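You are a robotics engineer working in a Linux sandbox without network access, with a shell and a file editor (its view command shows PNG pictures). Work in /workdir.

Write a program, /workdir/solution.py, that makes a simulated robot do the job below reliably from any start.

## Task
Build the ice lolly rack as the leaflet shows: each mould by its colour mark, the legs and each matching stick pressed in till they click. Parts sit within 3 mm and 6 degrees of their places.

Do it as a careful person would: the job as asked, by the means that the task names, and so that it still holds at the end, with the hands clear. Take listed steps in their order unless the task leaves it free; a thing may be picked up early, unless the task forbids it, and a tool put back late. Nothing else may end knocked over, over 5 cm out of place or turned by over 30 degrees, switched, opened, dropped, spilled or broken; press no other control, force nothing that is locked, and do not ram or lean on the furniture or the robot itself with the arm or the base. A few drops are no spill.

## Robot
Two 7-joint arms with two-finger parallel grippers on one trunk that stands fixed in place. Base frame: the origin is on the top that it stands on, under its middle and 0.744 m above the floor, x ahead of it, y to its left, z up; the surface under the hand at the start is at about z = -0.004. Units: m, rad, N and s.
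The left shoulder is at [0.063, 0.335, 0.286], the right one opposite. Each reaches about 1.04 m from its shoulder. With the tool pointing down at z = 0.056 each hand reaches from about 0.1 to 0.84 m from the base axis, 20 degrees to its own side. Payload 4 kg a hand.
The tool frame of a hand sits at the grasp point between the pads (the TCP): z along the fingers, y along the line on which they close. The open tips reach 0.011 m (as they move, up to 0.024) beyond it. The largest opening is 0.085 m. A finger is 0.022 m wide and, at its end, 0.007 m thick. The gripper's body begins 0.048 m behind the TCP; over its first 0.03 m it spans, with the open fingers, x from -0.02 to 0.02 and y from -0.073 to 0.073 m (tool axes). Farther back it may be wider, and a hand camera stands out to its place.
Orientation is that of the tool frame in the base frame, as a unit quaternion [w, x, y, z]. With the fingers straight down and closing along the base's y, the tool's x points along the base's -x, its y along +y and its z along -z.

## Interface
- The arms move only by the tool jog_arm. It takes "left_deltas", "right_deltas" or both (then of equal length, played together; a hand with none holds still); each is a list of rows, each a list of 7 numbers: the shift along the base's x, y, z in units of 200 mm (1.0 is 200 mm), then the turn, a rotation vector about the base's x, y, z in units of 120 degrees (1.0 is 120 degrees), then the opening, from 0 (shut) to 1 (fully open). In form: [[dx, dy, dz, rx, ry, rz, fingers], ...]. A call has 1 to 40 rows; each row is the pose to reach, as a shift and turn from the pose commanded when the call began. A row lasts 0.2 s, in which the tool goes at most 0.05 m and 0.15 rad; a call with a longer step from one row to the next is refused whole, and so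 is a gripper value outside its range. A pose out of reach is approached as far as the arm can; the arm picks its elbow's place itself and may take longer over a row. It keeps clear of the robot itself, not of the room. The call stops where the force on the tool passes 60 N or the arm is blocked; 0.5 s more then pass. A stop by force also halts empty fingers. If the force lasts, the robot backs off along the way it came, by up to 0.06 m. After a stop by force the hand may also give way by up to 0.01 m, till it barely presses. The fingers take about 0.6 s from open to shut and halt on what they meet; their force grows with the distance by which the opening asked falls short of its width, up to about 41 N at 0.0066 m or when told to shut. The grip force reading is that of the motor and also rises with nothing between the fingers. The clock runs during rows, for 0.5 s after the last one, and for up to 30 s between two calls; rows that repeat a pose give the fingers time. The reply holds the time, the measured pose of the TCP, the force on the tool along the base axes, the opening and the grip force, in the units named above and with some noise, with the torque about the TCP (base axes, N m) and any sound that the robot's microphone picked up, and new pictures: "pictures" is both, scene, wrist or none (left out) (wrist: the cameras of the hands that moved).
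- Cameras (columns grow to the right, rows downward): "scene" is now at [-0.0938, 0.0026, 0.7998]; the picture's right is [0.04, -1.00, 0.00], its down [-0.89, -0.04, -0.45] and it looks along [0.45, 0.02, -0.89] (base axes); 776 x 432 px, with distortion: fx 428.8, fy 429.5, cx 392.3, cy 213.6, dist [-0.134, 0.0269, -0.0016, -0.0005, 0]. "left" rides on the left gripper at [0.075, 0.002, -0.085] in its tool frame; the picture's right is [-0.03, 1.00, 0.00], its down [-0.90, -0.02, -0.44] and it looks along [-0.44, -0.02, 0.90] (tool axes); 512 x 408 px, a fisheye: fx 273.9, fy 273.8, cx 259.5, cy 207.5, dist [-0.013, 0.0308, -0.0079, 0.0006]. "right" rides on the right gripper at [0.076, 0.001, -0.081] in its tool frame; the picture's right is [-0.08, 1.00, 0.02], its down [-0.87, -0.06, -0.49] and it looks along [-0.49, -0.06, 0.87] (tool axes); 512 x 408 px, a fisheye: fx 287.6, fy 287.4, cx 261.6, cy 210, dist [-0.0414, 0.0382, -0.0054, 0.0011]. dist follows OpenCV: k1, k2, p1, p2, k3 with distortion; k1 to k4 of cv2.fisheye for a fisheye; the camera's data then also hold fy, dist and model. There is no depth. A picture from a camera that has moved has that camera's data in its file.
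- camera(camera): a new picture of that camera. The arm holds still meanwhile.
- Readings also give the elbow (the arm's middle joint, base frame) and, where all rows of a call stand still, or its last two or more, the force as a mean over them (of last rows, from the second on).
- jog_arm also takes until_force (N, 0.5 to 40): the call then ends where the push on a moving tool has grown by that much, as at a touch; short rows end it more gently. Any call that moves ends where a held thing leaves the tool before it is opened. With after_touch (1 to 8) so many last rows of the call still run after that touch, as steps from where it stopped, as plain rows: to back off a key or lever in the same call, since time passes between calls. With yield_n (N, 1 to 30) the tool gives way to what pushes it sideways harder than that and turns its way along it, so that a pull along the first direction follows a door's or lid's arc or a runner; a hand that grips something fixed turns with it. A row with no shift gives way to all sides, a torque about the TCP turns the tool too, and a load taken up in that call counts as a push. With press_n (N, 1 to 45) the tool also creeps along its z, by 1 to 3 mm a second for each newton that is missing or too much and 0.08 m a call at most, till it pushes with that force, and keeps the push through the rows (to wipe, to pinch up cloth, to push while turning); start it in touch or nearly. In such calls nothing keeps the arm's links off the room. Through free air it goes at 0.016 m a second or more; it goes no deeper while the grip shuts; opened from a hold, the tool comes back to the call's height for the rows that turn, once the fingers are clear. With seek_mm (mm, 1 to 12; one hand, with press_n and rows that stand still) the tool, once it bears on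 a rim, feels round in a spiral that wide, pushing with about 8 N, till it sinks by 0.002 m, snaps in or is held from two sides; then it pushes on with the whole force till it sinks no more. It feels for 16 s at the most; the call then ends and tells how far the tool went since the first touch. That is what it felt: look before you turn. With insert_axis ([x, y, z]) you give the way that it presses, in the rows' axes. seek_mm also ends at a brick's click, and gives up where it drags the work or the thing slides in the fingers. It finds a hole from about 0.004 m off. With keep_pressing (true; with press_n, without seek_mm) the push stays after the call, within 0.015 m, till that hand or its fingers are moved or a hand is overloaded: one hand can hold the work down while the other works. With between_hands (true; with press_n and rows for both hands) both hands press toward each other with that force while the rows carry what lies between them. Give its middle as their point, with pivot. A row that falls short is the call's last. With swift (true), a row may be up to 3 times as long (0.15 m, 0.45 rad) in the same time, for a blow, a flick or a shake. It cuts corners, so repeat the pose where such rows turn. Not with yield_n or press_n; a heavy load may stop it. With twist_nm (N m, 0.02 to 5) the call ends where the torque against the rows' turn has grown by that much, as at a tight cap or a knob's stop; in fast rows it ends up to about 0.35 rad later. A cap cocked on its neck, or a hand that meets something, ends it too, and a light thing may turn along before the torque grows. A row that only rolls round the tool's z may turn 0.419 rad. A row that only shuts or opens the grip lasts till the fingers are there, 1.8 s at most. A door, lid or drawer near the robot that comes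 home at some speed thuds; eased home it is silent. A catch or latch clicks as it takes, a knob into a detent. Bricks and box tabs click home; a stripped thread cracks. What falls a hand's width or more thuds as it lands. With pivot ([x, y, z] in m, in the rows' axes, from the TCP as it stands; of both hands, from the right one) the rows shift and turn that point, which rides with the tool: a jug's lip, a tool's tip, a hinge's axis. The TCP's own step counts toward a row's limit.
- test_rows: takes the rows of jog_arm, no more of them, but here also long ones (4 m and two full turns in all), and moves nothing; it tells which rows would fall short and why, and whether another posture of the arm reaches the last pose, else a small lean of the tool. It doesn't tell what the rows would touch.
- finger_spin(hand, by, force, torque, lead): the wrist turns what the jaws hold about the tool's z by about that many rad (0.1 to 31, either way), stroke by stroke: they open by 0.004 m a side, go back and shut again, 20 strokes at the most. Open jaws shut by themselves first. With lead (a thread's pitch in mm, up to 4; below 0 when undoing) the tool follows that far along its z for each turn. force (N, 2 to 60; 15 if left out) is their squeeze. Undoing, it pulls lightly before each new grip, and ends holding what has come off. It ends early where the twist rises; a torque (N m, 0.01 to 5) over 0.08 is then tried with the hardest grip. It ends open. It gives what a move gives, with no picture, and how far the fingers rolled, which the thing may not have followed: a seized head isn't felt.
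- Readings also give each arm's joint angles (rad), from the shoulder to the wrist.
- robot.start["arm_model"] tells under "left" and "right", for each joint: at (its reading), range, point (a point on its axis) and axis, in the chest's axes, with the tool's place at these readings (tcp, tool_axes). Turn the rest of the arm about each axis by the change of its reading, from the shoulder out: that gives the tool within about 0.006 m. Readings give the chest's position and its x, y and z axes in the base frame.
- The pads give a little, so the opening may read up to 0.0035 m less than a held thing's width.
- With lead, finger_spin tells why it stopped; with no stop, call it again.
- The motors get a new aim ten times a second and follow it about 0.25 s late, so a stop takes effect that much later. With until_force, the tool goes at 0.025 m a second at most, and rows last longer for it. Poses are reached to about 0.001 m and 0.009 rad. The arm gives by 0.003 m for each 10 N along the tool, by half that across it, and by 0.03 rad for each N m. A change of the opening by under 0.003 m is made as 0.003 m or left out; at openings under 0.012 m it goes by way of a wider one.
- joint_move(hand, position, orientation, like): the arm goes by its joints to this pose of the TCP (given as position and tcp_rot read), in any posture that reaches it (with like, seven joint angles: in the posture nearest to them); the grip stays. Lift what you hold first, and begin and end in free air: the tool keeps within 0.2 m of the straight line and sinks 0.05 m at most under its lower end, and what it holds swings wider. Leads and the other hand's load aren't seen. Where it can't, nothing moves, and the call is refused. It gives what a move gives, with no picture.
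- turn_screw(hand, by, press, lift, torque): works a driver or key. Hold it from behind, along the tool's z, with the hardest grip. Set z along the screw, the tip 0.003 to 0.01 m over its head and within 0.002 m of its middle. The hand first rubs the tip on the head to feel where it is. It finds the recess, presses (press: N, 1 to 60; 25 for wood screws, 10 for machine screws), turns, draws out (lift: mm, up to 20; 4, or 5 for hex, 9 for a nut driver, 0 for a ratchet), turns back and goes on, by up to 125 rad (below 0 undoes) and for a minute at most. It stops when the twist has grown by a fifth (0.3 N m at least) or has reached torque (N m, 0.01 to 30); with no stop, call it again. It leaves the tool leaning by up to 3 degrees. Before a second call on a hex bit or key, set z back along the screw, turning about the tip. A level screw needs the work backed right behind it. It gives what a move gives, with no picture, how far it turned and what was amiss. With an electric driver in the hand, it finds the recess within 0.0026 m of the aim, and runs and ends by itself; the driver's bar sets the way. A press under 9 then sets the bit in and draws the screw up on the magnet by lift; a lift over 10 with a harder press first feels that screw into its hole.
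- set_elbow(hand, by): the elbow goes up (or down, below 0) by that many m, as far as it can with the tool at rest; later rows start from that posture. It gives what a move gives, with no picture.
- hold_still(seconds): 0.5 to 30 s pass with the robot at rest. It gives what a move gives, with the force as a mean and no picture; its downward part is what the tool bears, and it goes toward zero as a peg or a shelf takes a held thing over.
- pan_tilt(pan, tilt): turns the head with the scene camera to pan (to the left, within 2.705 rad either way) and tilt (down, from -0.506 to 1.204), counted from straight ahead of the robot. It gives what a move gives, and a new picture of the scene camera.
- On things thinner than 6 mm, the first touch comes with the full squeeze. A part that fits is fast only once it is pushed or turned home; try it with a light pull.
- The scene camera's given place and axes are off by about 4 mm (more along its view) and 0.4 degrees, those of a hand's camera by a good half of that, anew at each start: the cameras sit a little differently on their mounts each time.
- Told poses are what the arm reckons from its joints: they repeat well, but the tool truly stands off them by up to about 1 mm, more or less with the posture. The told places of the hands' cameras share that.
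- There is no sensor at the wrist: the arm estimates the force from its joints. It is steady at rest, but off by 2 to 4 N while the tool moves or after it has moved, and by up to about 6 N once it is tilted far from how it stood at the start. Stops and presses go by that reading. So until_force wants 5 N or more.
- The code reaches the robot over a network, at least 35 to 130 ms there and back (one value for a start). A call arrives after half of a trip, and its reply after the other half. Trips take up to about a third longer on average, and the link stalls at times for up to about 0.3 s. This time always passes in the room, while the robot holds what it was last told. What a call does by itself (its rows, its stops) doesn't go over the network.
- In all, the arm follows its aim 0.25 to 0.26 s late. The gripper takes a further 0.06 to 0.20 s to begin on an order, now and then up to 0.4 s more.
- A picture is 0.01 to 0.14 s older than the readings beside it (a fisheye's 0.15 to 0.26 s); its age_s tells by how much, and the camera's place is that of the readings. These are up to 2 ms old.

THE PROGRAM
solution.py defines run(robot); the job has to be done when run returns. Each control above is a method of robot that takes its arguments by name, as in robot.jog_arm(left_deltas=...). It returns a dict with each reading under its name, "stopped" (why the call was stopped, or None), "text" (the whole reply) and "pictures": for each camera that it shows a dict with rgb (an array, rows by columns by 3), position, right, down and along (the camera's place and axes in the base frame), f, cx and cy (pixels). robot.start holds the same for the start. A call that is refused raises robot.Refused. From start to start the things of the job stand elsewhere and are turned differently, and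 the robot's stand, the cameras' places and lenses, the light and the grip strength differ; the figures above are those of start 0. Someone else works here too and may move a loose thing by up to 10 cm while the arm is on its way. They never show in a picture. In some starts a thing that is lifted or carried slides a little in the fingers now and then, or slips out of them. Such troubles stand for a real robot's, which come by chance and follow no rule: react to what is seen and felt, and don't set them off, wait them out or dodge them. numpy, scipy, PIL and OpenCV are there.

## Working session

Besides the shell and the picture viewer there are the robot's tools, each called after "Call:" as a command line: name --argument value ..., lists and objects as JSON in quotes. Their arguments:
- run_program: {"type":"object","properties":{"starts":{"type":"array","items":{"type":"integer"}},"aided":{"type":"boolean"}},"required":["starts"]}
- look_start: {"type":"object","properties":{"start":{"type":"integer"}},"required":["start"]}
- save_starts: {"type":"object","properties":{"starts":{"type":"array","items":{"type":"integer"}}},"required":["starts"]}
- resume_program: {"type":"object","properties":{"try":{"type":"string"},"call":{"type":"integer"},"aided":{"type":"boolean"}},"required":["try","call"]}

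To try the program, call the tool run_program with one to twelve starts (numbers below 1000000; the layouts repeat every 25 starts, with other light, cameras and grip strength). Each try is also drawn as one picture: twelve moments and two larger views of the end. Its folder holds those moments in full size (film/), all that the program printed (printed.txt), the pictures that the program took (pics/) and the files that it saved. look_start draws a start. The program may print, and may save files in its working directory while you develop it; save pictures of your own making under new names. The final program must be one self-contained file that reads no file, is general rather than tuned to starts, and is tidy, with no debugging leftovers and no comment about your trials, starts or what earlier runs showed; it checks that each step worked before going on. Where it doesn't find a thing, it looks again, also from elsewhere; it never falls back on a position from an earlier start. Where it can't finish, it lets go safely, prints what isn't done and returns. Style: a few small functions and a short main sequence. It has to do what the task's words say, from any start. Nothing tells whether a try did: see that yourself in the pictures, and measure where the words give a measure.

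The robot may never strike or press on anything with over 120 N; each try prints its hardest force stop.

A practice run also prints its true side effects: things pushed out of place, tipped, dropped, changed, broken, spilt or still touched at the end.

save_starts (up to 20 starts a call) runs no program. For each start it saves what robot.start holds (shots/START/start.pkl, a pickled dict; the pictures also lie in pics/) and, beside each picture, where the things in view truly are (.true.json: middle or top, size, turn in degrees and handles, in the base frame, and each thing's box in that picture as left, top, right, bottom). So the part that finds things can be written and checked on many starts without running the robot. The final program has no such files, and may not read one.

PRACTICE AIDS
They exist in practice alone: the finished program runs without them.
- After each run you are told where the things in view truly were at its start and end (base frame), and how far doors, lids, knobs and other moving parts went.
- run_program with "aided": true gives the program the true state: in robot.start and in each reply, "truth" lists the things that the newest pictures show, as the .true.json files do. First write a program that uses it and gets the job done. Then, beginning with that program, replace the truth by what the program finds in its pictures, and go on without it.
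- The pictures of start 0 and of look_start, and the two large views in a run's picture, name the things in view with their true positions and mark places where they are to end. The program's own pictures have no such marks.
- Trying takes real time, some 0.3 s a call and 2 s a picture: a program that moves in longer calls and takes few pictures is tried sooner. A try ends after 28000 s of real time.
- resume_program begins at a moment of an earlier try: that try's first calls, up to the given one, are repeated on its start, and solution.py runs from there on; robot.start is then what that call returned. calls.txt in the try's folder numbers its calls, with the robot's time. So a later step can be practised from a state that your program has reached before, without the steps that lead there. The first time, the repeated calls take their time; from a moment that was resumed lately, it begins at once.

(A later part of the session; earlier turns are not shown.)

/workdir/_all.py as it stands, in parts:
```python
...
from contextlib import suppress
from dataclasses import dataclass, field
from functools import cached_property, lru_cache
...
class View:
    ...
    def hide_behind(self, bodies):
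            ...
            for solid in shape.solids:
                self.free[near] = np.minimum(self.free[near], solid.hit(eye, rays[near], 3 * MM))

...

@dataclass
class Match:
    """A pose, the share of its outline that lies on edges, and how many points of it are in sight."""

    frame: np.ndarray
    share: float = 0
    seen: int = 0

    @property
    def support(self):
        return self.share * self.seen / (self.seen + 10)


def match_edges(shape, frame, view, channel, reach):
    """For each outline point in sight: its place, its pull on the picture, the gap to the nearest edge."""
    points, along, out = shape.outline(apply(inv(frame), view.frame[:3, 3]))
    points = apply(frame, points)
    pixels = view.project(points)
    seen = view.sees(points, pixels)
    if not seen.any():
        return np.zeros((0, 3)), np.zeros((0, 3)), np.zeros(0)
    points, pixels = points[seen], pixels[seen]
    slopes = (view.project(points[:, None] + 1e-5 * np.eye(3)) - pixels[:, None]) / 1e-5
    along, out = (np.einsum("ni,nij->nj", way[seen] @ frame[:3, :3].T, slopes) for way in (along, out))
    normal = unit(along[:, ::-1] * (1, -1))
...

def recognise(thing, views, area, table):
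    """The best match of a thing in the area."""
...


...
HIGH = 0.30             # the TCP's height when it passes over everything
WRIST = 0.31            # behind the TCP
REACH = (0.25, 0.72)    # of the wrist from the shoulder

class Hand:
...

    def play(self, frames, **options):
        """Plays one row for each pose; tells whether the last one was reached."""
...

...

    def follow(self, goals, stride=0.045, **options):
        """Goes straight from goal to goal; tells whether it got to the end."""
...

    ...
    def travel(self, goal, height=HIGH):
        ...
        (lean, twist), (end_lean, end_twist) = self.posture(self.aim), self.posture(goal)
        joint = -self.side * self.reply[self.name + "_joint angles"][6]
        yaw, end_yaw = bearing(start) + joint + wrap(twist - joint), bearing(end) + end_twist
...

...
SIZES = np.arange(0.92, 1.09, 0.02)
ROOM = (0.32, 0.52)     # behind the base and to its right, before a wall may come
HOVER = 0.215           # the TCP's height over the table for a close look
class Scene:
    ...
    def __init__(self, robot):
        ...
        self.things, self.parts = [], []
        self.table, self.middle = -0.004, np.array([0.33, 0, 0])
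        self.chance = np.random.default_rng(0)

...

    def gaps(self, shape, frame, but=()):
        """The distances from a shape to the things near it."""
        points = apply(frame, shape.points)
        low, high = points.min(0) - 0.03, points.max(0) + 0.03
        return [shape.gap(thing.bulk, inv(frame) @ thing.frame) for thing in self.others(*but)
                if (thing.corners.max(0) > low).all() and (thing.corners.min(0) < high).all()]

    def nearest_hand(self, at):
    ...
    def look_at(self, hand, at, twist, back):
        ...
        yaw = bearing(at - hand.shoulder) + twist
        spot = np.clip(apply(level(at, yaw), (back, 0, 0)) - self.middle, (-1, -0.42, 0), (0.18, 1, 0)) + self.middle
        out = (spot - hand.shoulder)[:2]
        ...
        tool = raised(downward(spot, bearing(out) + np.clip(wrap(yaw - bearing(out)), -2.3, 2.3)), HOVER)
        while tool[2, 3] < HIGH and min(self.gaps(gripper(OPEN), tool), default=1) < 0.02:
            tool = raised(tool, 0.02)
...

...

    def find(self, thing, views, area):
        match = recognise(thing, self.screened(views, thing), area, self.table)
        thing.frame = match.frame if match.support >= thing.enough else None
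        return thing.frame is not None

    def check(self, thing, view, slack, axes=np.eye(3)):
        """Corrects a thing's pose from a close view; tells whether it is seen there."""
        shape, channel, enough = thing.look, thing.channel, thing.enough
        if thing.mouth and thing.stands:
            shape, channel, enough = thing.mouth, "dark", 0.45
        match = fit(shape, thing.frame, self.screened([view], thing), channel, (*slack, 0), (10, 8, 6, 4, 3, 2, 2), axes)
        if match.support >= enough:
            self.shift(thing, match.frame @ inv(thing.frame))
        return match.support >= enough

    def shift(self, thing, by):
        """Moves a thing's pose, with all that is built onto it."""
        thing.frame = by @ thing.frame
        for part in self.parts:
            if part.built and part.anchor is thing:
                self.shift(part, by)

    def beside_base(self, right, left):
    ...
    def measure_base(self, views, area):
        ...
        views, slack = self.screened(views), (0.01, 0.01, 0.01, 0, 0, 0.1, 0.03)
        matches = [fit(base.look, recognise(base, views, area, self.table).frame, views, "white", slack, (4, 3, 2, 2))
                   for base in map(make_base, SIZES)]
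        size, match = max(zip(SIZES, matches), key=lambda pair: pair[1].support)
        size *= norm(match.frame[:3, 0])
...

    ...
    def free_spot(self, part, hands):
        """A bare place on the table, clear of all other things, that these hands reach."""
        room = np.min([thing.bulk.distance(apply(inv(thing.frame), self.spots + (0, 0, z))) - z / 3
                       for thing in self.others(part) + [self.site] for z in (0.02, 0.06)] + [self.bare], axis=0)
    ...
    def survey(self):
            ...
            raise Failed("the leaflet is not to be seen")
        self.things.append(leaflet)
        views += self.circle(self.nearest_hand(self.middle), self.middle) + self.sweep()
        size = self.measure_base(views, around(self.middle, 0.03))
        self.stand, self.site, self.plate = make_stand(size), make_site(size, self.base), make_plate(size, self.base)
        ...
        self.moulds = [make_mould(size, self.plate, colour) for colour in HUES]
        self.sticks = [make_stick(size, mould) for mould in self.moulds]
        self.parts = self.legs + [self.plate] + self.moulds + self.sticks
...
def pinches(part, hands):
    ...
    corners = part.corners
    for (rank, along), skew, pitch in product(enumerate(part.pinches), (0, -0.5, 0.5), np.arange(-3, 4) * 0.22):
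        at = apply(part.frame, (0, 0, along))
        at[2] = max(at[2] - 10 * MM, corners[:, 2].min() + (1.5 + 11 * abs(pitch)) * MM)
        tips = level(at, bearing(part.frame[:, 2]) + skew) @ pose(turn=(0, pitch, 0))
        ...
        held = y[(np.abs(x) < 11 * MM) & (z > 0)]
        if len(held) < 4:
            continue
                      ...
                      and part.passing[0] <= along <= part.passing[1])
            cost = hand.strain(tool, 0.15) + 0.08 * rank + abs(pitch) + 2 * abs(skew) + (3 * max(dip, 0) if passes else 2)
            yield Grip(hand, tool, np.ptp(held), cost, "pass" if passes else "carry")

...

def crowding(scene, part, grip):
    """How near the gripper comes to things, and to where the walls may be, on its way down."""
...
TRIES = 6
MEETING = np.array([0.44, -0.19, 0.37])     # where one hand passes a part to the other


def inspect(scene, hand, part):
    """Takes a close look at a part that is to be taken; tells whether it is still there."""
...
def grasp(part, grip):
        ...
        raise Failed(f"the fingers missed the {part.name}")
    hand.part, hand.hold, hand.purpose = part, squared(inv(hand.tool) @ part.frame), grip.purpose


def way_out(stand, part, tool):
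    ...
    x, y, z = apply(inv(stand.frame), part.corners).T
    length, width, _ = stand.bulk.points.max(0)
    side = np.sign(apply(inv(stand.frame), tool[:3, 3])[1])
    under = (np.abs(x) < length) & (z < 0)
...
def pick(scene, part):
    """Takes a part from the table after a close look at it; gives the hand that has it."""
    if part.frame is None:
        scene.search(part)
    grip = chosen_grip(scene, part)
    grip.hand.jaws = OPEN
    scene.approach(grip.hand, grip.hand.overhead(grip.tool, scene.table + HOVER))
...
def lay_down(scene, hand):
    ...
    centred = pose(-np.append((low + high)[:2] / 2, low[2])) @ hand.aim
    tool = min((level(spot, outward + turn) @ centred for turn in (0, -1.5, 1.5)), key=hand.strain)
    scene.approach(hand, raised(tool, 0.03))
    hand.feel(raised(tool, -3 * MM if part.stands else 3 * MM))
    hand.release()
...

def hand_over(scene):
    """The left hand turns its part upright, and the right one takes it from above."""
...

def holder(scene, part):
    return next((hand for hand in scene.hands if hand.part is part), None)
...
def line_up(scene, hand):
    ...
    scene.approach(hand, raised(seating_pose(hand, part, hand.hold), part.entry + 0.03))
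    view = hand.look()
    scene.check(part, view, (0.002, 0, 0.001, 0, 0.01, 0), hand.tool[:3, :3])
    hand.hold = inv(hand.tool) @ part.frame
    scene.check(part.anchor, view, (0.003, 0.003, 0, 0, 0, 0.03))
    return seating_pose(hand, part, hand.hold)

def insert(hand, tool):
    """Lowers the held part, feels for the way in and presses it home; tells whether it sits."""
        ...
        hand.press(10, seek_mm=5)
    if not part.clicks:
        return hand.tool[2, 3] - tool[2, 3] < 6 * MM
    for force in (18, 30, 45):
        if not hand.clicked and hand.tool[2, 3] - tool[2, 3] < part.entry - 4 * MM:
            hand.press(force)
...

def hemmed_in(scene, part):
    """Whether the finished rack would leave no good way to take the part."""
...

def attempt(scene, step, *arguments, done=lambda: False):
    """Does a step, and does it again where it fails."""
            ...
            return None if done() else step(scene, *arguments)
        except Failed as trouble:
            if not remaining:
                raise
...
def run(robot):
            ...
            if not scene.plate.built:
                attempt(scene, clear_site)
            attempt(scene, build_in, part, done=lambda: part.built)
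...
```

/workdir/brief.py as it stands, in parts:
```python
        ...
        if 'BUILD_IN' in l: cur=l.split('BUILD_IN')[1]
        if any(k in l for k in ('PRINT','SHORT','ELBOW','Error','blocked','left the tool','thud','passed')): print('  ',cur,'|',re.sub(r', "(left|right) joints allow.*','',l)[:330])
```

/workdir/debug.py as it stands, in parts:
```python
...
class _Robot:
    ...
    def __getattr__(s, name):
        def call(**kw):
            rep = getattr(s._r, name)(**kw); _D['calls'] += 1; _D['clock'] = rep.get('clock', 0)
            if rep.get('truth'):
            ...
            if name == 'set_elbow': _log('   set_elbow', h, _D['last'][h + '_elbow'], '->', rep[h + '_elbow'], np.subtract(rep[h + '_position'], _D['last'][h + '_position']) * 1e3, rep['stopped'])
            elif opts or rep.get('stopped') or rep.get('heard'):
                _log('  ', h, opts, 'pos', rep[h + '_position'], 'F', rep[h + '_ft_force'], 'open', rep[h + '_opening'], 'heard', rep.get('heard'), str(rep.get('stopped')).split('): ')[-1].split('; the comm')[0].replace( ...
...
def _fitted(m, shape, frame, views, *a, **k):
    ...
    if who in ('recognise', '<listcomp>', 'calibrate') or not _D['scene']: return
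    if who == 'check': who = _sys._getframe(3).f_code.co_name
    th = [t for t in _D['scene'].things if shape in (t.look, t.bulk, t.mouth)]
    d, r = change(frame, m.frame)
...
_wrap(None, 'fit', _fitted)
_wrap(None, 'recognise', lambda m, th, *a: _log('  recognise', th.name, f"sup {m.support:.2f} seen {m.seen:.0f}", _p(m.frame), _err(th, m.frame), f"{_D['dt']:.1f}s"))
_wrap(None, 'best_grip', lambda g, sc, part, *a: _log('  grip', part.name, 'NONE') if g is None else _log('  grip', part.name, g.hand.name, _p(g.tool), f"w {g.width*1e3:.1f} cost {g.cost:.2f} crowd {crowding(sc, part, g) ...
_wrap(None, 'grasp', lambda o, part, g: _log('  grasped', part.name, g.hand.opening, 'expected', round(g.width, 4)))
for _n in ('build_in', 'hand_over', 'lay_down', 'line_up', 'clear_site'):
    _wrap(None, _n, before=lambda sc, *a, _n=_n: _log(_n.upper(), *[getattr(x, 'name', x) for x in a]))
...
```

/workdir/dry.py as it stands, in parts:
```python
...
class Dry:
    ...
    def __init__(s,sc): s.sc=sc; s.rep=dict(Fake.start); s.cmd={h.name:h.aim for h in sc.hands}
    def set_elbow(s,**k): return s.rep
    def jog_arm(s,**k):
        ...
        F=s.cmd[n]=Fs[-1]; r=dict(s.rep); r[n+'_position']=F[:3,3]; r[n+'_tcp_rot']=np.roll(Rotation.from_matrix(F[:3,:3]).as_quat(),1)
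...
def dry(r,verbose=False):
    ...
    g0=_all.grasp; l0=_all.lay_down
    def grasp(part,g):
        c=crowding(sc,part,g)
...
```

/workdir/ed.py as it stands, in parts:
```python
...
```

View /workdir/v/m.png

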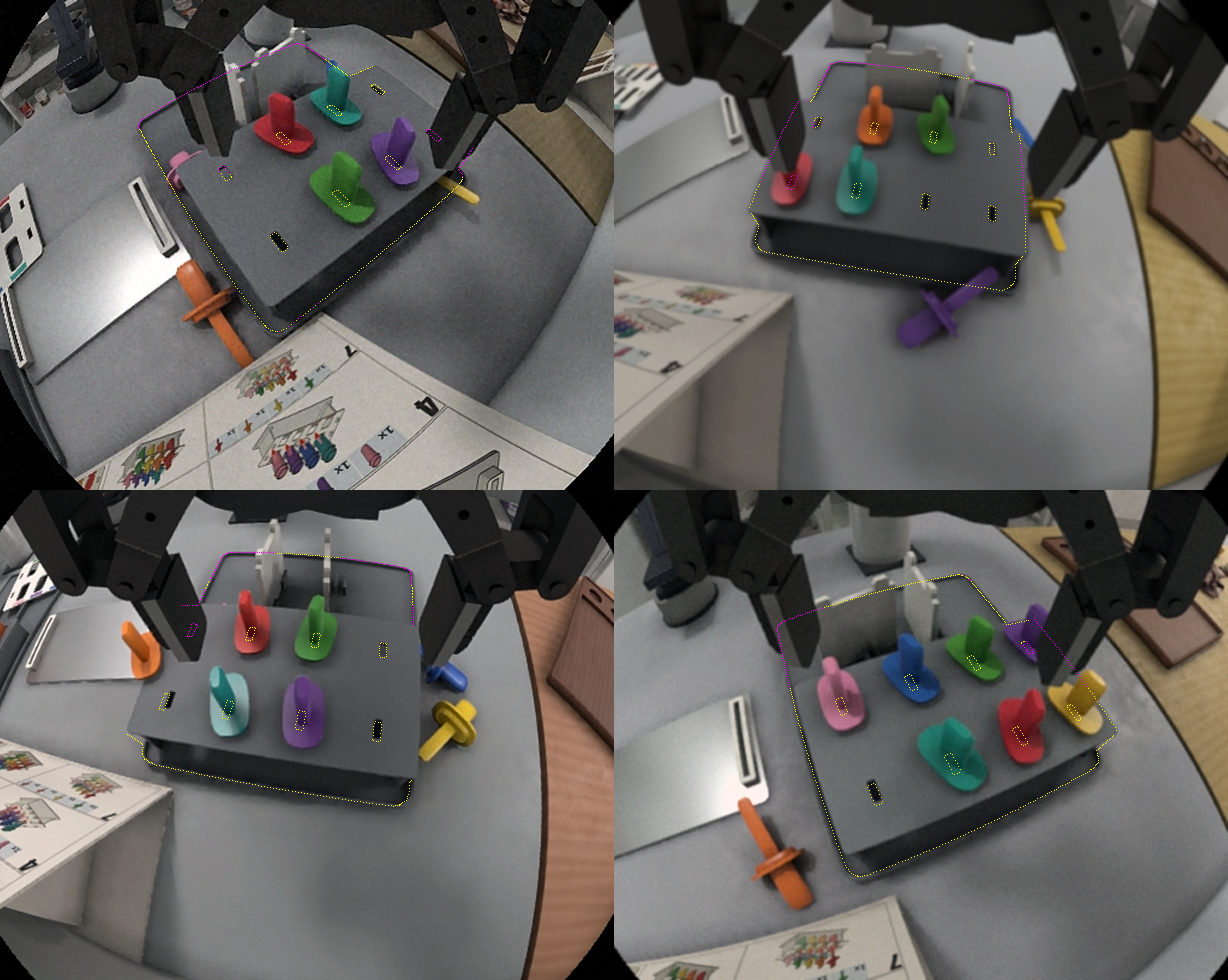

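```bash
cd /workdir && mkdir -p bak && cp p[0-9]_*.py bak/ && cat > p3_things.py <<'E'
# ---------------------------------------------------------------- the things of the set

TUMBLED = [pose((0, 0, z), (tilt, 0, 0)) @ level((0, 0, 0), roll) for z, tilt, roll in
           product(np.arange(0.02, 0.18, 0.01), np.linspace(0, np.pi, 11), np.arange(4) * np.pi / 4)]


@dataclass(eq=False)
class Thing:
    """Something on the table: its bulk, how it looks, and where it is."""

    name: str
    bulk: Shape
    look: Look = None           # as it is laid out
    fallen: Look = None         # after a fall
    mouth: Look = None          # from close above, if that tells more
    frame: np.ndarray = None
    built: bool = False         # whether it is a piece of the rack by now

    @property
    def corners(self):
        return apply(self.frame, self.bulk.points)

    @property
    def stands(self):
        return tilt_of(self.frame) < 0.6

    def gap(self, shape, frame):
        return self.bulk.gap(shape, inv(self.frame) @ frame)


@dataclass(eq=False)
class Part(Thing):
    """A thing that is to be built in."""

    anchor: Thing = None        # what it is built onto
    seat: np.ndarray = None     # its place in the anchor's frame
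    entry: float = 0.0          # how far over its seat it is clear of the rack
    tips: float = 0.0           # the finger tips' height on it when it is held from above
    width: float = 0.0          # between the pads then
    pinches: tuple = ()         # places along it where it can be pinched when it lies
    passing: tuple = (0, 0)     # the range of those that leaves room for the other hand
    turns: tuple = (0, np.pi)   # the ways round in which it fits
    clicks: bool = False
    tried: list = field(default_factory=list)

    @property
    def place(self):
        return (self.anchor.frame if self.anchor.built else self.anchor.place) @ self.seat


def make_leaflet():
    slope = pose(turn=(0, -np.pi / 3, 0))
    board = ring(297, 420, 0, (148.5, 0))
    wedge = np.vstack([board, apply(inv(slope), ring(150, 420, 0, (75, 0)))])
    return Thing("leaflet", Shape(1, [wedge]), Look(Shape(1, rims=[board]), [slope], step=4 * MM, period=1.0, enough=0.3))


def make_base(scale):
    sockets = [(x, 0) for x in SOCKETS]
    rims = [ring(18, 104, 0, at) for at in sockets] + [ring(6.6, 92, 0, at)[::-1] for at in sockets]
    bodies = [box(18, 104, -14, 0, at) for at in sockets] + [box(256, 132, -20, -14)]
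    look = Look(Shape(scale, rims=rims), [pose((0, 0, 20 * scale * MM))], enough=0.4)
    return Thing("base", Shape(scale, bodies), look, built=True)


def make_site(scale, base):
    """The space that the finished rack takes."""
    return Part("site", Shape(scale, [box(256, 148, -20, 85), box(190, 128, 85, 141)]), anchor=base, seat=pose())


def make_stand(scale):
    """The tray with the bridge that holds the sticks; the bridge is plain but for its edge and its eight slots."""
    mm = scale * MM
    slots = list(product((-90, -30, 30, 90), (-39, 39), [0]))
    plain = list(product((-114, -60, 0, 60, 114), range(-64, 65, 16), [0]))
    edge = list(product(range(-110, 111, 20), (-72, 72), [0])) + list(product((-122, 122), range(-60, 61, 20), [0]))
    bridge = [box(244, 144, -5, 0)] + [box(5, 144, -64, 0, (x, 0)) for x in (-119.5, 119.5)]
    rim = [box(4, 322, -70, -59, (x, -77)) for x in (-134, 134)] + [box(272, 4, -70, -59, (0, y)) for y in (-236, 82)]
    tray = np.vstack([ring(272, 322, z, (0, -77), 12) for z in (-70, -59)])
    look = Look(Shape(scale, bridge + [tray], [ring(6, 16, 0, at) for at in slots]), [level((0, 0, 70 * mm), -np.pi / 2)],
                "dark", "plain", guesses=1, enough=0.25, probes=[np.array(plain) * mm, np.array(5 * slots + edge) * mm])
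    return Thing("stick stand", Shape(scale, bridge + rim), look)


def make_leg(scale, base, socket):
    mm = scale * MM
    tops = [ring(length, 6, z, (x, 0)) for length, z, x in
            ((7, 0, -41.5), (12, 12, -30), (44, 0, 0), (12, 12, 30), (7, 0, 41.5))]
    bulk = Shape(scale, [box(90, 6, -87, 0)] + [box(16, 6, 0, 12, (x, 0)) for x in (-30, 30)])
    standing = Look(Shape(scale, rims=tops), [pose((0, 0, z * mm)) for z in (88, 92)])
    fallen = Look(bulk, [pose((0, 0, z * mm), (np.pi / 2, 0, 0)) for z in (4, 12, 20)], period=2 * np.pi, tilt=0.1)
    return Part("leg", bulk, standing, fallen, anchor=base, seat=level((socket * mm, 0, 73 * mm), np.pi / 2),
                entry=14 * mm, tips=-22 * MM, width=6 * mm, pinches=(13 * MM,), passing=(0, 0.02), clicks=True)


def make_plate(scale, base):
    """It goes on with the teal row at the back, as on the leaflet."""
    mm = scale * MM
    holes = [ring(27, 49, 0, at, 9) for at in HOLES.values()]
    marks = {colour: ring(32, 8, 0, (x, np.sign(y) * 68)) for colour, (x, y) in HOLES.items()}
    slots = [ring(7, 17, 0, at) for at in product(SOCKETS, (-30, 30))]
    look = Look(Shape(scale, rims=[rim[::-1] for rim in [*holes, *marks.values(), *slots]]),
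                [pose((0, 0, z * mm)) for z in (8, 16, 24)], step=3 * MM, tilt=0.1,
                marks={colour: corners.mean(0) * mm for colour, corners in marks.items()})
    fallen = replace(look, rests=[rest for rest in TUMBLED if tilt_of(rest) < 0.7 and rest[2, 3] < 0.125], period=2 * np.pi)
    return Part("plate", Shape(scale, [box(252, 148, -4, 0), box(40, 6, 0, 22)]), look, fallen, anchor=base,
                seat=level((0, 0, 77 * mm), 0 if base.frame[0, 1] > 0 else np.pi),
                entry=12 * mm, tips=3.5 * MM, width=6 * mm, turns=(0,))


def colour_looks(shape, colour, rests, tilt):
    look = Look(shape, rests, colour, colour, 5 * MM, 2 * np.pi, tilt, enough=0.22)
    return look, replace(look, rests=TUMBLED, tilt=0.1, guesses=30)


def make_mould(scale, plate, colour):
    mm = scale * MM
    taper = np.vstack([oval(48, 26, -21), oval(37, 18, -100)])
    shape = Shape(scale, [oval(48, 26, -18, 0), oval(54, 32, -21, -18), taper])
    rests = [pose((0, 0, 103 * mm)), pose((0, 0, 20 * mm), (1.48, 0, 0)), pose((0, 0, 31 * mm), (0, 1.47, 0))]
    mouth = Look(Shape(scale, rims=[oval(43.7, 21.3, 0)]), rests[:1], "dark")
    return Part(colour + " mould", shape, *colour_looks(shape, colour, rests, 0.003), mouth, anchor=plate,
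                seat=level(np.append(HOLES[colour], 21) * mm, np.pi / 2), entry=79 * mm, tips=-14 * mm, width=26 * mm,
                pinches=np.array([-70, -55, -85, -40, -5]) * mm, passing=(-0.1, -0.045))


def make_stick(scale, mould, colour):
    mm = scale * MM
    shape = Shape(scale, [oval(22, 10.4, 3, 43), oval(56, 32, 0, 3), oval(43, 22, -5, 0), box(14, 3, -64, -5)])
    rests = [pose((0, 0, z * mm), (tilt, 0, 0)) for z, tilt in ((75, 0), (18, 1.34), (18, 1.85))]
    return Part(colour + " stick", shape, *colour_looks(shape, colour, rests, 0.03), anchor=mould, seat=pose(),
                entry=65 * mm, tips=11 * mm, width=10.4 * mm, passing=(-62 * mm, -25 * mm), clicks=True,
                pinches=np.array([-38, -30, -46, -54, -60, 20, 30, 38, -20, -66, 45, -70, 0]) * mm)
E
cat > /tmp/e.py <<'E'
from ed import sub
def cut(f,a,b,new):
    import glob; f=glob.glob('/workdir/'+f+'*.py')[0]; s=open(f).read(); i=s.index(a); j=len(s) if b is None else s.index(b,i); open(f,'w').write(s[:i]+new+s[j:])
sub('p1_','dataclass, field','dataclass, field, replace')
sub('p2_','solid.hit(eye, rays[near], 3 * MM))','solid.hit(eye, rays[near], 3 * MM) + 5 * MM)')
sub('p2_','''@dataclass
class Match:''','''@dataclass
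class Look:
    """How a thing shows in pictures, and the ways in which it may rest."""

    shape: Shape
    rests: list
    channel: str = "white"      # in which its outline shows
    cue: str = "relief"         # in which it is searched for
    step: float = 2 * MM        # of the search
    period: float = np.pi       # of its turns about the vertical
    tilt: float = 0.0           # how far it may lean from a rest
    guesses: int = 12           # how many of the search's finds are matched closely
    enough: float = 0.45        # the support from which it counts as found
    probes: list = None         # points where the cue is high, and low
    marks: dict = field(default_factory=dict)

    def __post_init__(self):
        if self.probes is None:
            samples = self.shape.samples[np.linspace(0, len(self.shape.samples) - 1, 80).astype(int)]
            self.probes = [samples[:, 0] + by * samples[:, 4] for by in (-2 * MM, 1.5 * self.step)]


@dataclass
class Match:''')
cut('p2_','def recognise',None,'''def recognise(look, views, area, table):
    """The best match of a look in the area."""
    radius = norm(np.vstack(look.probes), axis=1).max()
    evidence = Evidence(views, look.cue, area, look.step, radius)
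    yaws = np.arange(-look.period / 2, look.period / 2, 2 * look.step / radius)
    guesses = [guess for rest in look.rests for guess in evidence.peaks(*look.probes, raised(rest, table), yaws)]
    slack = (0.01, 0.01, 0.003, look.tilt, look.tilt, 0.2, 0)
    matches = [(score, fit(look.shape, frame, views, look.channel, slack))
               for score, frame in sorted(guesses, key=lambda guess: -guess[0])[:look.guesses]]
    match = max(matches, key=lambda pair: pair[0] * pair[1].support ** 2)[1]
    match.frame = max(match.frame, match.frame @ level((0, 0, 0), np.pi), key=lambda f: marks_seen(look.marks, f, views))
    return match
''')
# ---- hand
sub('p4_','''WRIST = 0.31            # behind the TCP
''','''LINKS = (0.421, 0.314)  # the upper arm and the forearm
WRIST = 0.31            # behind the TCP
''')
sub('p4_','''    @property
    def clicked(self):''','''    @property
    def joints(self):
        return self.reply[self.name + "_joint angles"]

    @property
    def clicked(self):''')
sub('p4_','joint = -self.side * self.reply[self.name + "_joint angles"][6]','joint = -self.side * self.joints[6]')
cut('p4_','    def play(','    def follow(','''    def arrived(self, goal):
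        """Takes in the readings after a move; tells whether it reached the goal."""
        shift, turn = change(self.tool, goal)
        reached = not self.reply["stopped"] and norm(shift) < 2.5 * MM and norm(turn) < 0.03
        self.aim = between(goal, self.tool, 0.3 if reached else 1)
        if self.part:
            self.part.frame = self.tool @ self.hold
            if self.opening < 1.5 * MM:
                part, self.part = self.part, None
                raise Failed(f"the {part.name} slipped out of the fingers")
        return reached

    def play(self, frames, **options):
        """Plays one row for each pose; tells whether the last one was reached."""
        changes = [change(self.aim, frame) for frame in frames]
        rows = [np.hstack([shift / 0.2, turn / np.radians(120), self.jaws / OPEN]).tolist() for shift, turn in changes]
        self.reply = self.robot.jog_arm(**{self.name + "_deltas": rows}, **options)
        return self.arrived(frames[-1])

    def swing(self, goal, steps=1):
        """Goes by the joints, with the whole arm in one upright plane."""
        (upper, lower), start = LINKS, self.aim
        for tool in (between(start, goal, (k + 1) / steps) for k in range(steps)):
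            wrist = self.wrist(tool)
            bend = np.arccos(np.clip((wrist @ wrist - upper ** 2 - lower ** 2) / (2 * upper * lower), -1, 1))
            stoop = np.arccos(unit(wrist)[2]) - np.arcsin(lower * np.sin(bend) / norm(wrist))
            nod = np.pi - np.arctan2(tool[:2, 2] @ unit(wrist[:2]), -tool[2, 2]) - stoop - bend
            like = np.array([-self.side * bearing(wrist), stoop, 0, bend, 0, nod, -self.side * self.posture(tool)[1]])
            quaternion = np.roll(Rotation.from_matrix(tool[:3, :3]).as_quat(), 1)
            self.reply = self.robot.joint_move(hand=self.name, position=tool[:3, 3].tolist(),
                                               orientation=quaternion.tolist(), like=like.tolist())
            self.arrived(tool)

    def lift_elbow(self):
        """Unwinds the shoulder, or brings the elbow back up, if it has swung out to a side."""
        if abs(self.joints[2]) > 1.2 and self.aim[2, 3] > HIGH - 0.01:
            with suppress(self.robot.Refused):
                self.swing(self.aim)
        elbow, wrist = self.reply[self.name + "_elbow"] - self.shoulder, self.wrist(self.tool)
        if abs(norm(elbow[:2]) * np.sin(bearing(elbow) - bearing(wrist))) > 0.06:
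            self.reply = self.robot.set_elbow(hand=self.name, by=0.1)

''')
# ---- scene
sub('p5_','ROOM = (0.32, 0.52)     # behind the base and to its right, before a wall may come','ROOM = (0.17, 0.57)     # behind the leaflet\'s foot and right of its middle, before a wall may come')
sub('p5_','''        self.table, self.middle = -0.004, np.array([0.33, 0, 0])
''','''        self.table, self.middle = -0.004, np.array([0.33, 0, 0])
''')
sub('p5_','''        return [shape.gap(thing.bulk, inv(frame) @ thing.frame) for thing in self.others(*but)
                if (thing.corners.max(0) > low).all() and (thing.corners.min(0) < high).all()]
''','''        return min((thing.gap(shape, frame) for thing in self.others()
                    if (thing.corners.max(0) > low).all() and (thing.corners.min(0) < high).all()), default=1)

    def indoors(self, points, margin=0.0):
        """The points, drawn in to keep that margin from the walls."""
        low, high = (-9, margin - ROOM[1], -9), (ROOM[0] - margin, 9, 9)
        return apply(self.room, np.clip(apply(inv(self.room), points), low, high))
''')
sub('p5_','''    def gaps(self, shape, frame, but=()):
        """The distances from a shape to the things near it."""''','''    def clearance(self, shape, frame):
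        """The distance from a shape to the nearest thing."""''')
sub('p5_','spot = np.clip(apply(level(at, yaw), (back, 0, 0)) - self.middle, (-1, -0.42, 0), (0.18, 1, 0)) + self.middle','spot = self.indoors(apply(level((*at[:2], self.table), yaw), (back, 0, 0)), 0.13)')
sub('p5_','min(self.gaps(gripper(OPEN), tool), default=1) < 0.02','self.clearance(gripper(OPEN), tool) < 0.025')
cut('p5_','    def find(','    def shift(','''    def find(self, thing, views, area):
        """Finds a thing in the area, as it is laid out or else fallen; tells whether it is there."""
        look, views = thing.look, self.screened(views, thing)
        match = recognise(look, views, area, self.table)
        if thing.fallen and match.support < 0.45:
            area = around(match.frame[:3, 3], 0.08) if look.cue in HUES else area
            fallen = recognise(thing.fallen, views, area, self.table)
            if fallen.support > match.support + 0.08:
                look, match = thing.fallen, fallen
        thing.frame = match.frame if match.support >= look.enough else None
        return thing.frame is not None

    def check(self, thing, views, slack, axes=np.eye(3)):
        """Corrects a thing's pose from close views; tells whether it is seen there."""
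        look = (thing.mouth if thing.stands else thing.fallen) or thing.look
        match = fit(look.shape, thing.frame, self.screened(views, thing), look.channel, (*slack, 0),
                    (10, 8, 6, 4, 3, 2, 2), axes)
        if match.support >= look.enough:
            self.shift(thing, match.frame @ inv(thing.frame))
        return match.support >= look.enough

''')
sub('p5_','''        matches = [fit(base.look, recognise(base, views, area, self.table).frame, views, "white", slack, (4, 3, 2, 2))
                   for base in map(make_base, SIZES)]
''','''        matches = [fit(look.shape, recognise(look, views, area, self.table).frame, views, "white", slack, (4, 3, 2, 2))
                   for look in (make_base(size).look for size in SIZES)]
''')
cut('p5_','        room = np.min([thing.bulk','        worth = ','''        things = self.others(part) + [replace(self.site, frame=self.site.place)]
        room = np.min([thing.bulk.distance(apply(inv(thing.frame), self.spots + (0, 0, z))) - z / 3
                       for thing in things for z in (0.02, 0.06)] + [self.bare], axis=0)
        reach = np.array([norm((self.spots - hand.shoulder)[:, :2], axis=1) for hand in hands])
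        fair = ((reach > 0.28) & (reach < 0.6)).all(0) & (norm(self.indoors(self.spots, 0.12) - self.spots, axis=1) < MM)
''')
sub('p5_','''        self.things.append(leaflet)
''','''        self.things.append(leaflet)
        self.room = level(leaflet.frame[:3, 3], bearing(leaflet.frame[:, 0]))
''')
sub('p5_','make_stick(size, mould) for mould in self.moulds]','make_stick(size, mould, colour) for mould, colour in zip(self.moulds, HUES)]')
# ---- grips
cut('p6_','def crowding',None,'''def crowding(scene, tool, width):
    """How near the gripper comes to things and to the walls on its way down."""
    shape = gripper(min(width + PLAY, OPEN))
    gap = min(scene.clearance(shape, raised(tool, by)) for by in (0, 0.025, 0.05, 0.08))
    points = apply(tool, shape.points)
    overhang = norm(scene.indoors(points) - points, axis=1).max()
    return np.inf if gap < -1.5 * MM or overhang > 0.03 else 2 * max(0, 1 - gap / (5 * MM)) ** 2 + 50 * overhang


def best_grip(scene, part, hands):
    """The grip that costs least; one like a grip that has been tried costs more."""
    best = Grip(None, None, 0, np.inf, None)
    for grip in sorted((top_grips if part.stands else pinches)(part, hands), key=lambda grip: grip.cost):
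        if grip.cost >= best.cost:
            break
        grip.cost += sum(norm(tool - grip.tool) < 0.1 and apart(tool, grip.tool) < 5 * MM for tool in part.tried)
        grip.cost += crowding(scene, grip.tool, grip.width)
        best = min(best, grip, key=lambda grip: grip.cost)
    return best


def chosen_grip(scene, part):
    grip = best_grip(scene, part, [hand for hand in scene.hands if not hand.part])
    if grip.hand is None:
        raise Failed(f"there is no room to take the {part.name}")
    return grip
''')
sub('p6_','''    for (rank, along), skew, pitch in product(enumerate(part.pinches), (0, -0.5, 0.5), np.arange(-3, 4) * 0.22):
        at = apply(part.frame, (0, 0, along))
        at[2] = max(at[2] - 10 * MM, corners''','''    for (rank, along), skew, pitch, shallow in product(enumerate(part.pinches), (0, -0.5, 0.5), np.arange(-3, 4) * 0.22, (0, 1)):
        at = apply(part.frame, (0, 0, along))
        at[2] = max(at[2] - (4 if shallow else 10) * MM, corners''')
sub('p6_','''            cost = hand.strain(tool, 0.15) + 0.08 * rank + abs(pitch) + 2 * abs(skew) + (3 * max(dip, 0) if passes else 2)
            yield Grip(hand, tool, np.ptp(held), cost, "pass" if passes else "carry")''','''            cost = 0.08 * rank + abs(pitch) + 2 * abs(skew) + 0.7 * shallow + (3 * max(dip, 0) if passes else 2)
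            yield Grip(hand, tool, np.ptp(held), cost + hand.strain(tool, 0.15), "pass" if passes else "carry")''')
sub('p6_','if len(held) < 4:','if len(held) < 4 or np.ptp(held) > OPEN - 2 * MM:')
# ---- job
sub('p7_','MEETING = np.array([0.44, -0.19, 0.37])     # where one hand passes a part to the other','MEETING = np.array([0.44, -0.19, 0.39])     # where one hand passes a part to the other')
cut('p7_','def inspect','def grasp','''def still_there(scene, part, views):
    tilt = part.look.tilt / 3 if part.stands else 0.05
    return scene.check(part, views, (0.005, 0.005, 0.001, tilt, tilt, 0.15))


def inspect(scene, part):
    """Takes a close look at a part from two sides, and searches for it if it is not there."""
    if part.frame is not None:
        grip, at = best_grip(scene, part, [hand for hand in scene.hands if not hand.part]), part.frame[:3, 3]
        if grip.hand:
            twist = grip.hand.posture(grip.tool)[1]
            views = [scene.look_at(grip.hand, at, twist - np.copysign(off, twist), 0) for off in (1.5, 0)]
            if still_there(scene, part, views):
                return
    scene.search(part)


''')
sub('p7_','''    hand.part, hand.hold, hand.purpose = part, squared(inv(hand.tool) @ part.frame), grip.purpose
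''','''    hand.part, hand.hold = part, squared(inv(hand.tool) @ part.frame)
    hand.purpose = grip.purpose if abs(hand.opening - grip.width) < 4 * MM else "carry"
''')
sub('p7_','''    length, width, _ = stand.bulk.points.max(0)
''','''    length, width, _ = stand.bulk.solids[0].hull.max_bound
''')
cut('p7_','''    if part.frame is None:
        scene.search(part)
    grip''','''    grip = chosen_grip(scene, part)
    hand = grip.hand''','''    inspect(scene, part)
''')
sub('p7_','''    tool = min((level(spot, outward + turn) @ centred for turn in (0, -1.5, 1.5)), key=hand.strain)
''','''    tool = min((level(spot, outward + turn) @ centred for turn in (0, -1.5, 1.5)),
               key=lambda tool: hand.strain(tool) + crowding(scene, raised(tool, 5 * MM), hand.opening))
''')
cut('p7_','def hand_over','def holder','''def take_over(scene, part):
    """The right hand takes the upright part from the left one, and backs away with it or without."""
    left, right = scene.hands
    right.travel(raised(chosen_grip(scene, part).tool, 0.07))
    try:
        if not still_there(scene, part, [right.look()]):
            raise Failed(f"the {part.name} has turned in the fingers")
        grasp(part, chosen_grip(scene, part))
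        left.part = None
        left.set_jaws(left.opening + 0.02)
    finally:
        clear = raised(right.aim, 0 if right.part else max(0, MEETING[2] + 0.08 - right.aim[2, 3]))
        right.go(clear, pose(np.append(left.tool[:2, 2], 0) * 0.12) @ clear)


def hand_over(scene):
    """The left hand turns its part upright for the right one; if that fails, the part is to be laid down."""
    left, right = scene.hands
    outward, upright = bearing(MEETING - left.shoulder), inv(left.hold)
    ready = moved_to(level((0, 0, 0), outward - bearing(left.aim[:, 0])) @ left.aim,
                     apply(level(MEETING, outward), (-0.14, 0, -0.06)))
    left.purpose, right.jaws = "carry", OPEN
    right.travel(downward(right.shoulder + (0.25, 0, 0.2), 0))
    left.travel(ready)
    try:
        left.swing(level(MEETING, outward - bearing(upright[:, 2])) @ upright, 3)
        take_over(scene, left.part)
    finally:
        left.swing(ready, 3)


''')
sub('p7_','''    view = hand.look()
    scene.check(part, view, (0.002, 0, 0.001, 0, 0.01, 0), hand.tool[:3, :3])
    hand.hold = inv(hand.tool) @ part.frame
    scene.check(part.anchor, view, (0.003''','''    views = [hand.look()]
    scene.check(part, views, (0.002, 0, 0.001, 0, 0.01, 0), hand.tool[:3, :3])
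    hand.hold = inv(hand.tool) @ part.frame
    scene.check(part.anchor, views, (0.003''')
sub('p7_','''    view = hand.look()
    scene.check(part.anchor, view, (0.003, 0.003, 0, 0, 0, 0.03))
    seen = scene.check(part, view, ''','''    views = [hand.look()]
    scene.check(part.anchor, views, (0.003, 0.003, 0, 0, 0, 0.03))
    seen = scene.check(part, views, ''')
cut('p7_','def insert','    if not part.clicks','''def enter(hand, tool):
    """Lowers the held part; where it bears on the rim, feels for the way in, here and a little along it."""
    part = hand.part
    rim = tool[2, 3] + part.entry - 6 * MM
    for along in (0, 3, -3, 6, -6):
        aim = pose(part.place[:3, 0] * along * MM) @ tool
        hand.go(raised(aim, part.entry + 8 * MM))
        hand.feel(raised(aim, -5 * MM))
        if not hand.clicked and hand.tool[2, 3] > rim:
            hand.press(10, seek_mm=4)
        if hand.clicked or hand.tool[2, 3] <= rim:
            return
        hand.go(raised(hand.aim, 0.01))
    raise Failed(f"the {part.name} does not go in")


def insert(hand, tool):
    """Puts the held part in and presses it till it clicks; tells whether it sits."""
    part = hand.part
    enter(hand, tool)
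''')
sub('p7_','if not hand.clicked and hand.tool[2, 3] - tool[2, 3] < part.entry - 4 * MM:','if not hand.clicked:')
cut('p7_','def hemmed_in','def attempt','''def hemmed_in(scene, part, piece):
    """Whether a loose part lies where that piece goes, or would be hard to take afterwards."""
    gap = part.gap(piece.bulk, piece.place)
    if not 8 * MM < gap < 0.08:
        return gap < 0.08
    before = best_grip(scene, part, scene.hands)
    scene.things.append(replace(piece, frame=piece.place))
    after = best_grip(scene, part, scene.hands)
    scene.things.pop()
    return after.cost > max(before.cost + 1, 3)


def in_way(scene, part, piece):
    """Whether a loose part has to be moved before that piece is lifted and built in."""
    caught = part.stands and piece is scene.plate and piece.frame is not None and any(
        part.gap(piece.bulk, raised(piece.frame, by)) < 3 * MM for by in np.arange(0, 0.1, 0.02))
    return caught or hemmed_in(scene, part, scene.site if part.stands or piece is scene.plate else piece)


def make_room(scene, piece):
    """Moves away what is in the way of a leg or the plate; holds the plate up if it lies over a leg's socket."""
    for part in scene.moulds + scene.sticks:
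        if holder(scene, part):
            lay_down(scene, holder(scene, part))
        elif part.frame is not None and in_way(scene, part, piece) and best_grip(scene, part, scene.hands).hand:
            lay_down(scene, pick(scene, part))
    if scene.plate.frame is not None and scene.plate.gap(piece.bulk, piece.place) < 8 * MM:
        fetch(scene, scene.plate)


''')
sub('p7_','attempt(scene, clear_site)','attempt(scene, make_room, part)')
sub('p7_','except Failed as trouble:\n            if not remaining','except (Failed, scene.left.robot.Refused) as trouble:\n            if not remaining')
# ---- tools
sub('debug',"if shape in (t.look, t.bulk, t.mouth)]","if shape in [l.shape for l in (t.look, t.fallen, t.mouth) if l]]")
sub('debug',"if who == 'check': who = _sys._getframe(3).f_code.co_name","if who == 'check': who = _sys._getframe(3).f_code.co_name\n    if who == 'still_there': who = _sys._getframe(4).f_code.co_name")
sub('debug',"""_wrap(None, 'recognise', lambda m, th, *a: _log('  recognise', th.name, f"sup {m.support:.2f} seen {m.seen:.0f}", _p(m.frame), _err(th, m.frame), f"{_D['dt']:.1f}s"))""",
"""_wrap(None, 'recognise', lambda m, look, *a: [_log('  recognise', th.name, 'FALLEN' * (look is th.fallen), f"sup {m.support:.2f} seen {m.seen:.0f}", _p(m.frame), _err(th, m.frame), f"{_D['dt']:.1f}s") for th in _D['scene'].things if look is th.look or look is th.fallen])""")
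sub('debug',"if g is None else","if g.hand is None else")
sub('debug',"crowding(sc, part, g)","crowding(sc, g.tool, g.width)")
sub('debug',"'clear_site'","'make_room'")
sub('debug',"""            elif opts or rep""","""            elif name == 'joint_move': _log('   joint_move', h, _D['last'][h + '_joint angles'], '->', rep[h + '_joint angles'], (np.subtract(rep[h + '_position'], kw['position']) * 1e3).round(1), rep['stopped'])
            elif opts or rep""")
sub('debug',"rep = getattr(s._r, name)(**kw); _D","""try: rep = getattr(s._r, name)(**kw)
            except s.Refused as e: _log('   REFUSED', name, str(e)[:200], _D['last'][kw.get('hand', 'left') + '_joint angles']); raise
            _D""")
sub('brief',"'PRINT','SHORT'","'PRINT','REFUSED','SHORT'")
sub('res',"""    sc.parts += [make_stick(size, m) for m in sc.parts[3:]]""","""    sc.parts += [make_stick(size, m, c) for m, c in zip(sc.parts[3:], HUES)]""")
sub('res',"""    sc.bare, sc.spots""","""    sc.room = level(sc.things[1].frame[:3, 3], bearing(sc.things[1].frame[:, 0]))
    sc.bare, sc.spots""")
sub('rp',"make_stick(size,m) for m in sc.parts[3:]]","make_stick(size,m,c) for m,c in zip(sc.parts[3:],HUES)]")
sub('rp',"    sc.get=lambda","    sc.room = level(sc.things[1].frame[:3, 3], bearing(sc.things[1].frame[:, 0]))\n    sc.get=lambda")
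sub('rp',"items=[(t.look,t.frame)","items=[((t.look if t.stands else t.fallen or t.look).shape,t.frame)")
sub('sv',"sup[th]=m.support; return m","sup[id(th)]=m.support; return m")
sub('sv',"""MISSING({sup[t]:.2f})""","""MISSING({sup[id(t.look)]:.2f})""")
sub('sv',"""if e>5 or sup[t]<t.enough+.1: out.append(f'{nm}:{sup[t]:.2f}/{e:.0f}mm')""","""if e>5 or sup[id(t.look)]<t.look.enough+.1 or id(t.fallen) in sup: out.append(f'{nm}:{sup[id(t.look)]:.2f},{sup.get(id(t.fallen),0):.2f}/{e:.0f}mm')""")
sub('dry',"c=crowding(sc,part,g)","c=crowding(sc,g.tool,g.width)")
sub('dry',"g.cost+c>1","g.cost>1")
sub('dry',"sc.others(p)+[sc.site]","sc.others(p)+[replace(sc.site,frame=sc.site.place)]")
sub('dry',"        g0(part,g)\n","        rb.w=g.width; g0(part,g)\n")
sub('dry',"max(rows[-1,6]*.085,.005)","max(rows[-1,6]*.085,getattr(s,'w',.005))")
sub('dry',"    def set_elbow","""    def joint_move(s,hand,position,orientation,like):
        s.rep=dict(s.rep); s.rep[hand+'_position']=position; s.rep[hand+'_tcp_rot']=orientation; s.cmd[hand]=pose(position,Rotation.from_quat(np.roll(orientation,-1)).as_rotvec())
        if abs(like[3])>2.55 or abs(like[5])>2.03: print('      LIMIT',like)
        return s.rep
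    def set_elbow""")
E
PYTHONPATH=. python /tmp/e.py && cat >> ed.py <<'E'
def cut(f,a,b,new):
    import glob; f=glob.glob('/workdir/'+f+'*.py')[0]; s=open(f).read(); i=s.index(a); j=len(s) if b is None else s.index(b,i); open(f,'w').write(s[:i]+new+s[j:])
E
python - <<'E'
import pickle,numpy as np
m=pickle.load(open('/workdir/shots/0/start.pkl','rb'))['arm_model']['left']; P=np.array(m['point']); print(np.linalg.norm(P[3]-P[1]),np.linalg.norm(P[5]-P[3]),np.linalg.norm(m['tcp']-P[5]),m['range'])
E
(python sv.py 100 102 104 > a.txt 2>&1 &  python sv.py 101 103 105 > b.txt 2>&1; wait); cat a.txt b.txt; (python dry.py 100 102 104 > a.txt 2>&1 &  python dry.py 101 103 105 > b.txt 2>&1; wait); cat a.txt b.txt | grep -v REACH
```

```text
0.42077138685989574 0.3144475313943489 0.30950016155084636 [[-3.05433, 3.05433], [-2.19911, 2.19911], [-3.05433, 3.05433], [0.03491, 2.53073], [-3.05433, 3.05433], [-2.04204, 2.04204], [-3.05433, 3.05433]]
Traceback (most recent call last):
  File "/workdir/sv.py", line 17, in <module>
    sc,sup,T=resurvey(r); pickle.dump(sc,open(f'sv/{r}.pkl','wb')); out=[]
             ~~~~~~~~^^^
  File "/workdir/sv.py", line 8, in resurvey
    _all.recognise=rec; sc.survey(); _all.recognise=old
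                        ~~~~~~~~~^^
  File "/workdir/_all.py", line 918, in survey
    self.measure_base(views, ((0.15, 0.55), (-0.45, 0.45)))
    ~~~~~~~~~~~~~~~~~^^^^^^^^^^^^^^^^^^^^^^^^^^^^^^^^^^^^^^
  File "/workdir/_all.py", line 878, in measure_base
    if match.support < self.base.enough:
                       ^^^^^^^^^^^^^^^^
AttributeError: 'Thing' object has no attribute 'enough'
Traceback (most recent call last):
  File "/workdir/sv.py", line 17, in <module>
    sc,sup,T=resurvey(r); pickle.dump(sc,open(f'sv/{r}.pkl','wb')); out=[]
             ~~~~~~~~^^^
  File "/workdir/sv.py", line 8, in resurvey
    _all.recognise=rec; sc.survey(); _all.recognise=old
                        ~~~~~~~~~^^
  File "/workdir/_all.py", line 918, in survey
    self.measure_base(views, ((0.15, 0.55), (-0.45, 0.45)))
    ~~~~~~~~~~~~~~~~~^^^^^^^^^^^^^^^^^^^^^^^^^^^^^^^^^^^^^^
  File "/workdir/_all.py", line 878, in measure_base
    if match.support < self.base.enough:
                       ^^^^^^^^^^^^^^^^
AttributeError: 'Thing' object has no attribute 'enough'
100 [ 0.3451 -0.0757 -0.0027]
Traceback (most recent call last):
  File "/workdir/dry.py", line 35, in <module>
    for r in sys.argv[1:]: dry(r)
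                           ~~~^^^
  File "/workdir/dry.py", line 33, in dry
    _all.grasp=grasp; _all.lay_down=lay; print(r,sc.middle); _all.run(rb); _all.Scene=S; _all.grasp=g0; _all.lay_down=l0
                                                             ~~~~~~~~^^^^
  File "/workdir/_all.py", line 1281, in run
    attempt(scene, make_room, part)
    ~~~~~~~^^^^^^^^^^^^^^^^^^^^^^^^
  File "/workdir/_all.py", line 1260, in attempt
    return None if done() else step(scene, *arguments)
                               ~~~~^^^^^^^^^^^^^^^^^^^
  File "/workdir/_all.py", line 1248, in make_room
    elif part.frame is not None and in_way(scene, part, piece) and best_grip(scene, part, scene.hands).hand:
                                    ~~~~~~^^^^^^^^^^^^^^^^^^^^
  File "/workdir/_all.py", line 1240, in in_way
    return caught or hemmed_in(scene, part, scene.site if part.stands or piece is scene.plate else piece)
                     ~~~~~~~~~^^^^^^^^^^^^^^^^^^^^^^^^^^^^^^^^^^^^^^^^^^^^^^^^^^^^^^^^^^^^^^^^^^^^^^^^^^^
  File "/workdir/_all.py", line 1226, in hemmed_in
    gap = part.gap(piece.bulk, piece.place)
                               ^^^^^^^^^^^
AttributeError: 'Thing' object has no attribute 'place'
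101 [ 0.3547  0.112  -0.0028]
Traceback (most recent call last):
  File "/workdir/dry.py", line 35, in <module>
    for r in sys.argv[1:]: dry(r)
                           ~~~^^^
  File "/workdir/dry.py", line 33, in dry
    _all.grasp=grasp; _all.lay_down=lay; print(r,sc.middle); _all.run(rb); _all.Scene=S; _all.grasp=g0; _all.lay_down=l0
                                                             ~~~~~~~~^^^^
  File "/workdir/_all.py", line 1281, in run
    attempt(scene, make_room, part)
    ~~~~~~~^^^^^^^^^^^^^^^^^^^^^^^^
  File "/workdir/_all.py", line 1260, in attempt
    return None if done() else step(scene, *arguments)
                               ~~~~^^^^^^^^^^^^^^^^^^^
  File "/workdir/_all.py", line 1248, in make_room
    elif part.frame is not None and in_way(scene, part, piece) and best_grip(scene, part, scene.hands).hand:
                                    ~~~~~~^^^^^^^^^^^^^^^^^^^^
  File "/workdir/_all.py", line 1240, in in_way
    return caught or hemmed_in(scene, part, scene.site if part.stands or piece is scene.plate else piece)
                     ~~~~~~~~~^^^^^^^^^^^^^^^^^^^^^^^^^^^^^^^^^^^^^^^^^^^^^^^^^^^^^^^^^^^^^^^^^^^^^^^^^^^
  File "/workdir/_all.py", line 1226, in hemmed_in
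    gap = part.gap(piece.bulk, piece.place)
                               ^^^^^^^^^^^
AttributeError: 'Thing' object has no attribute 'place'
```

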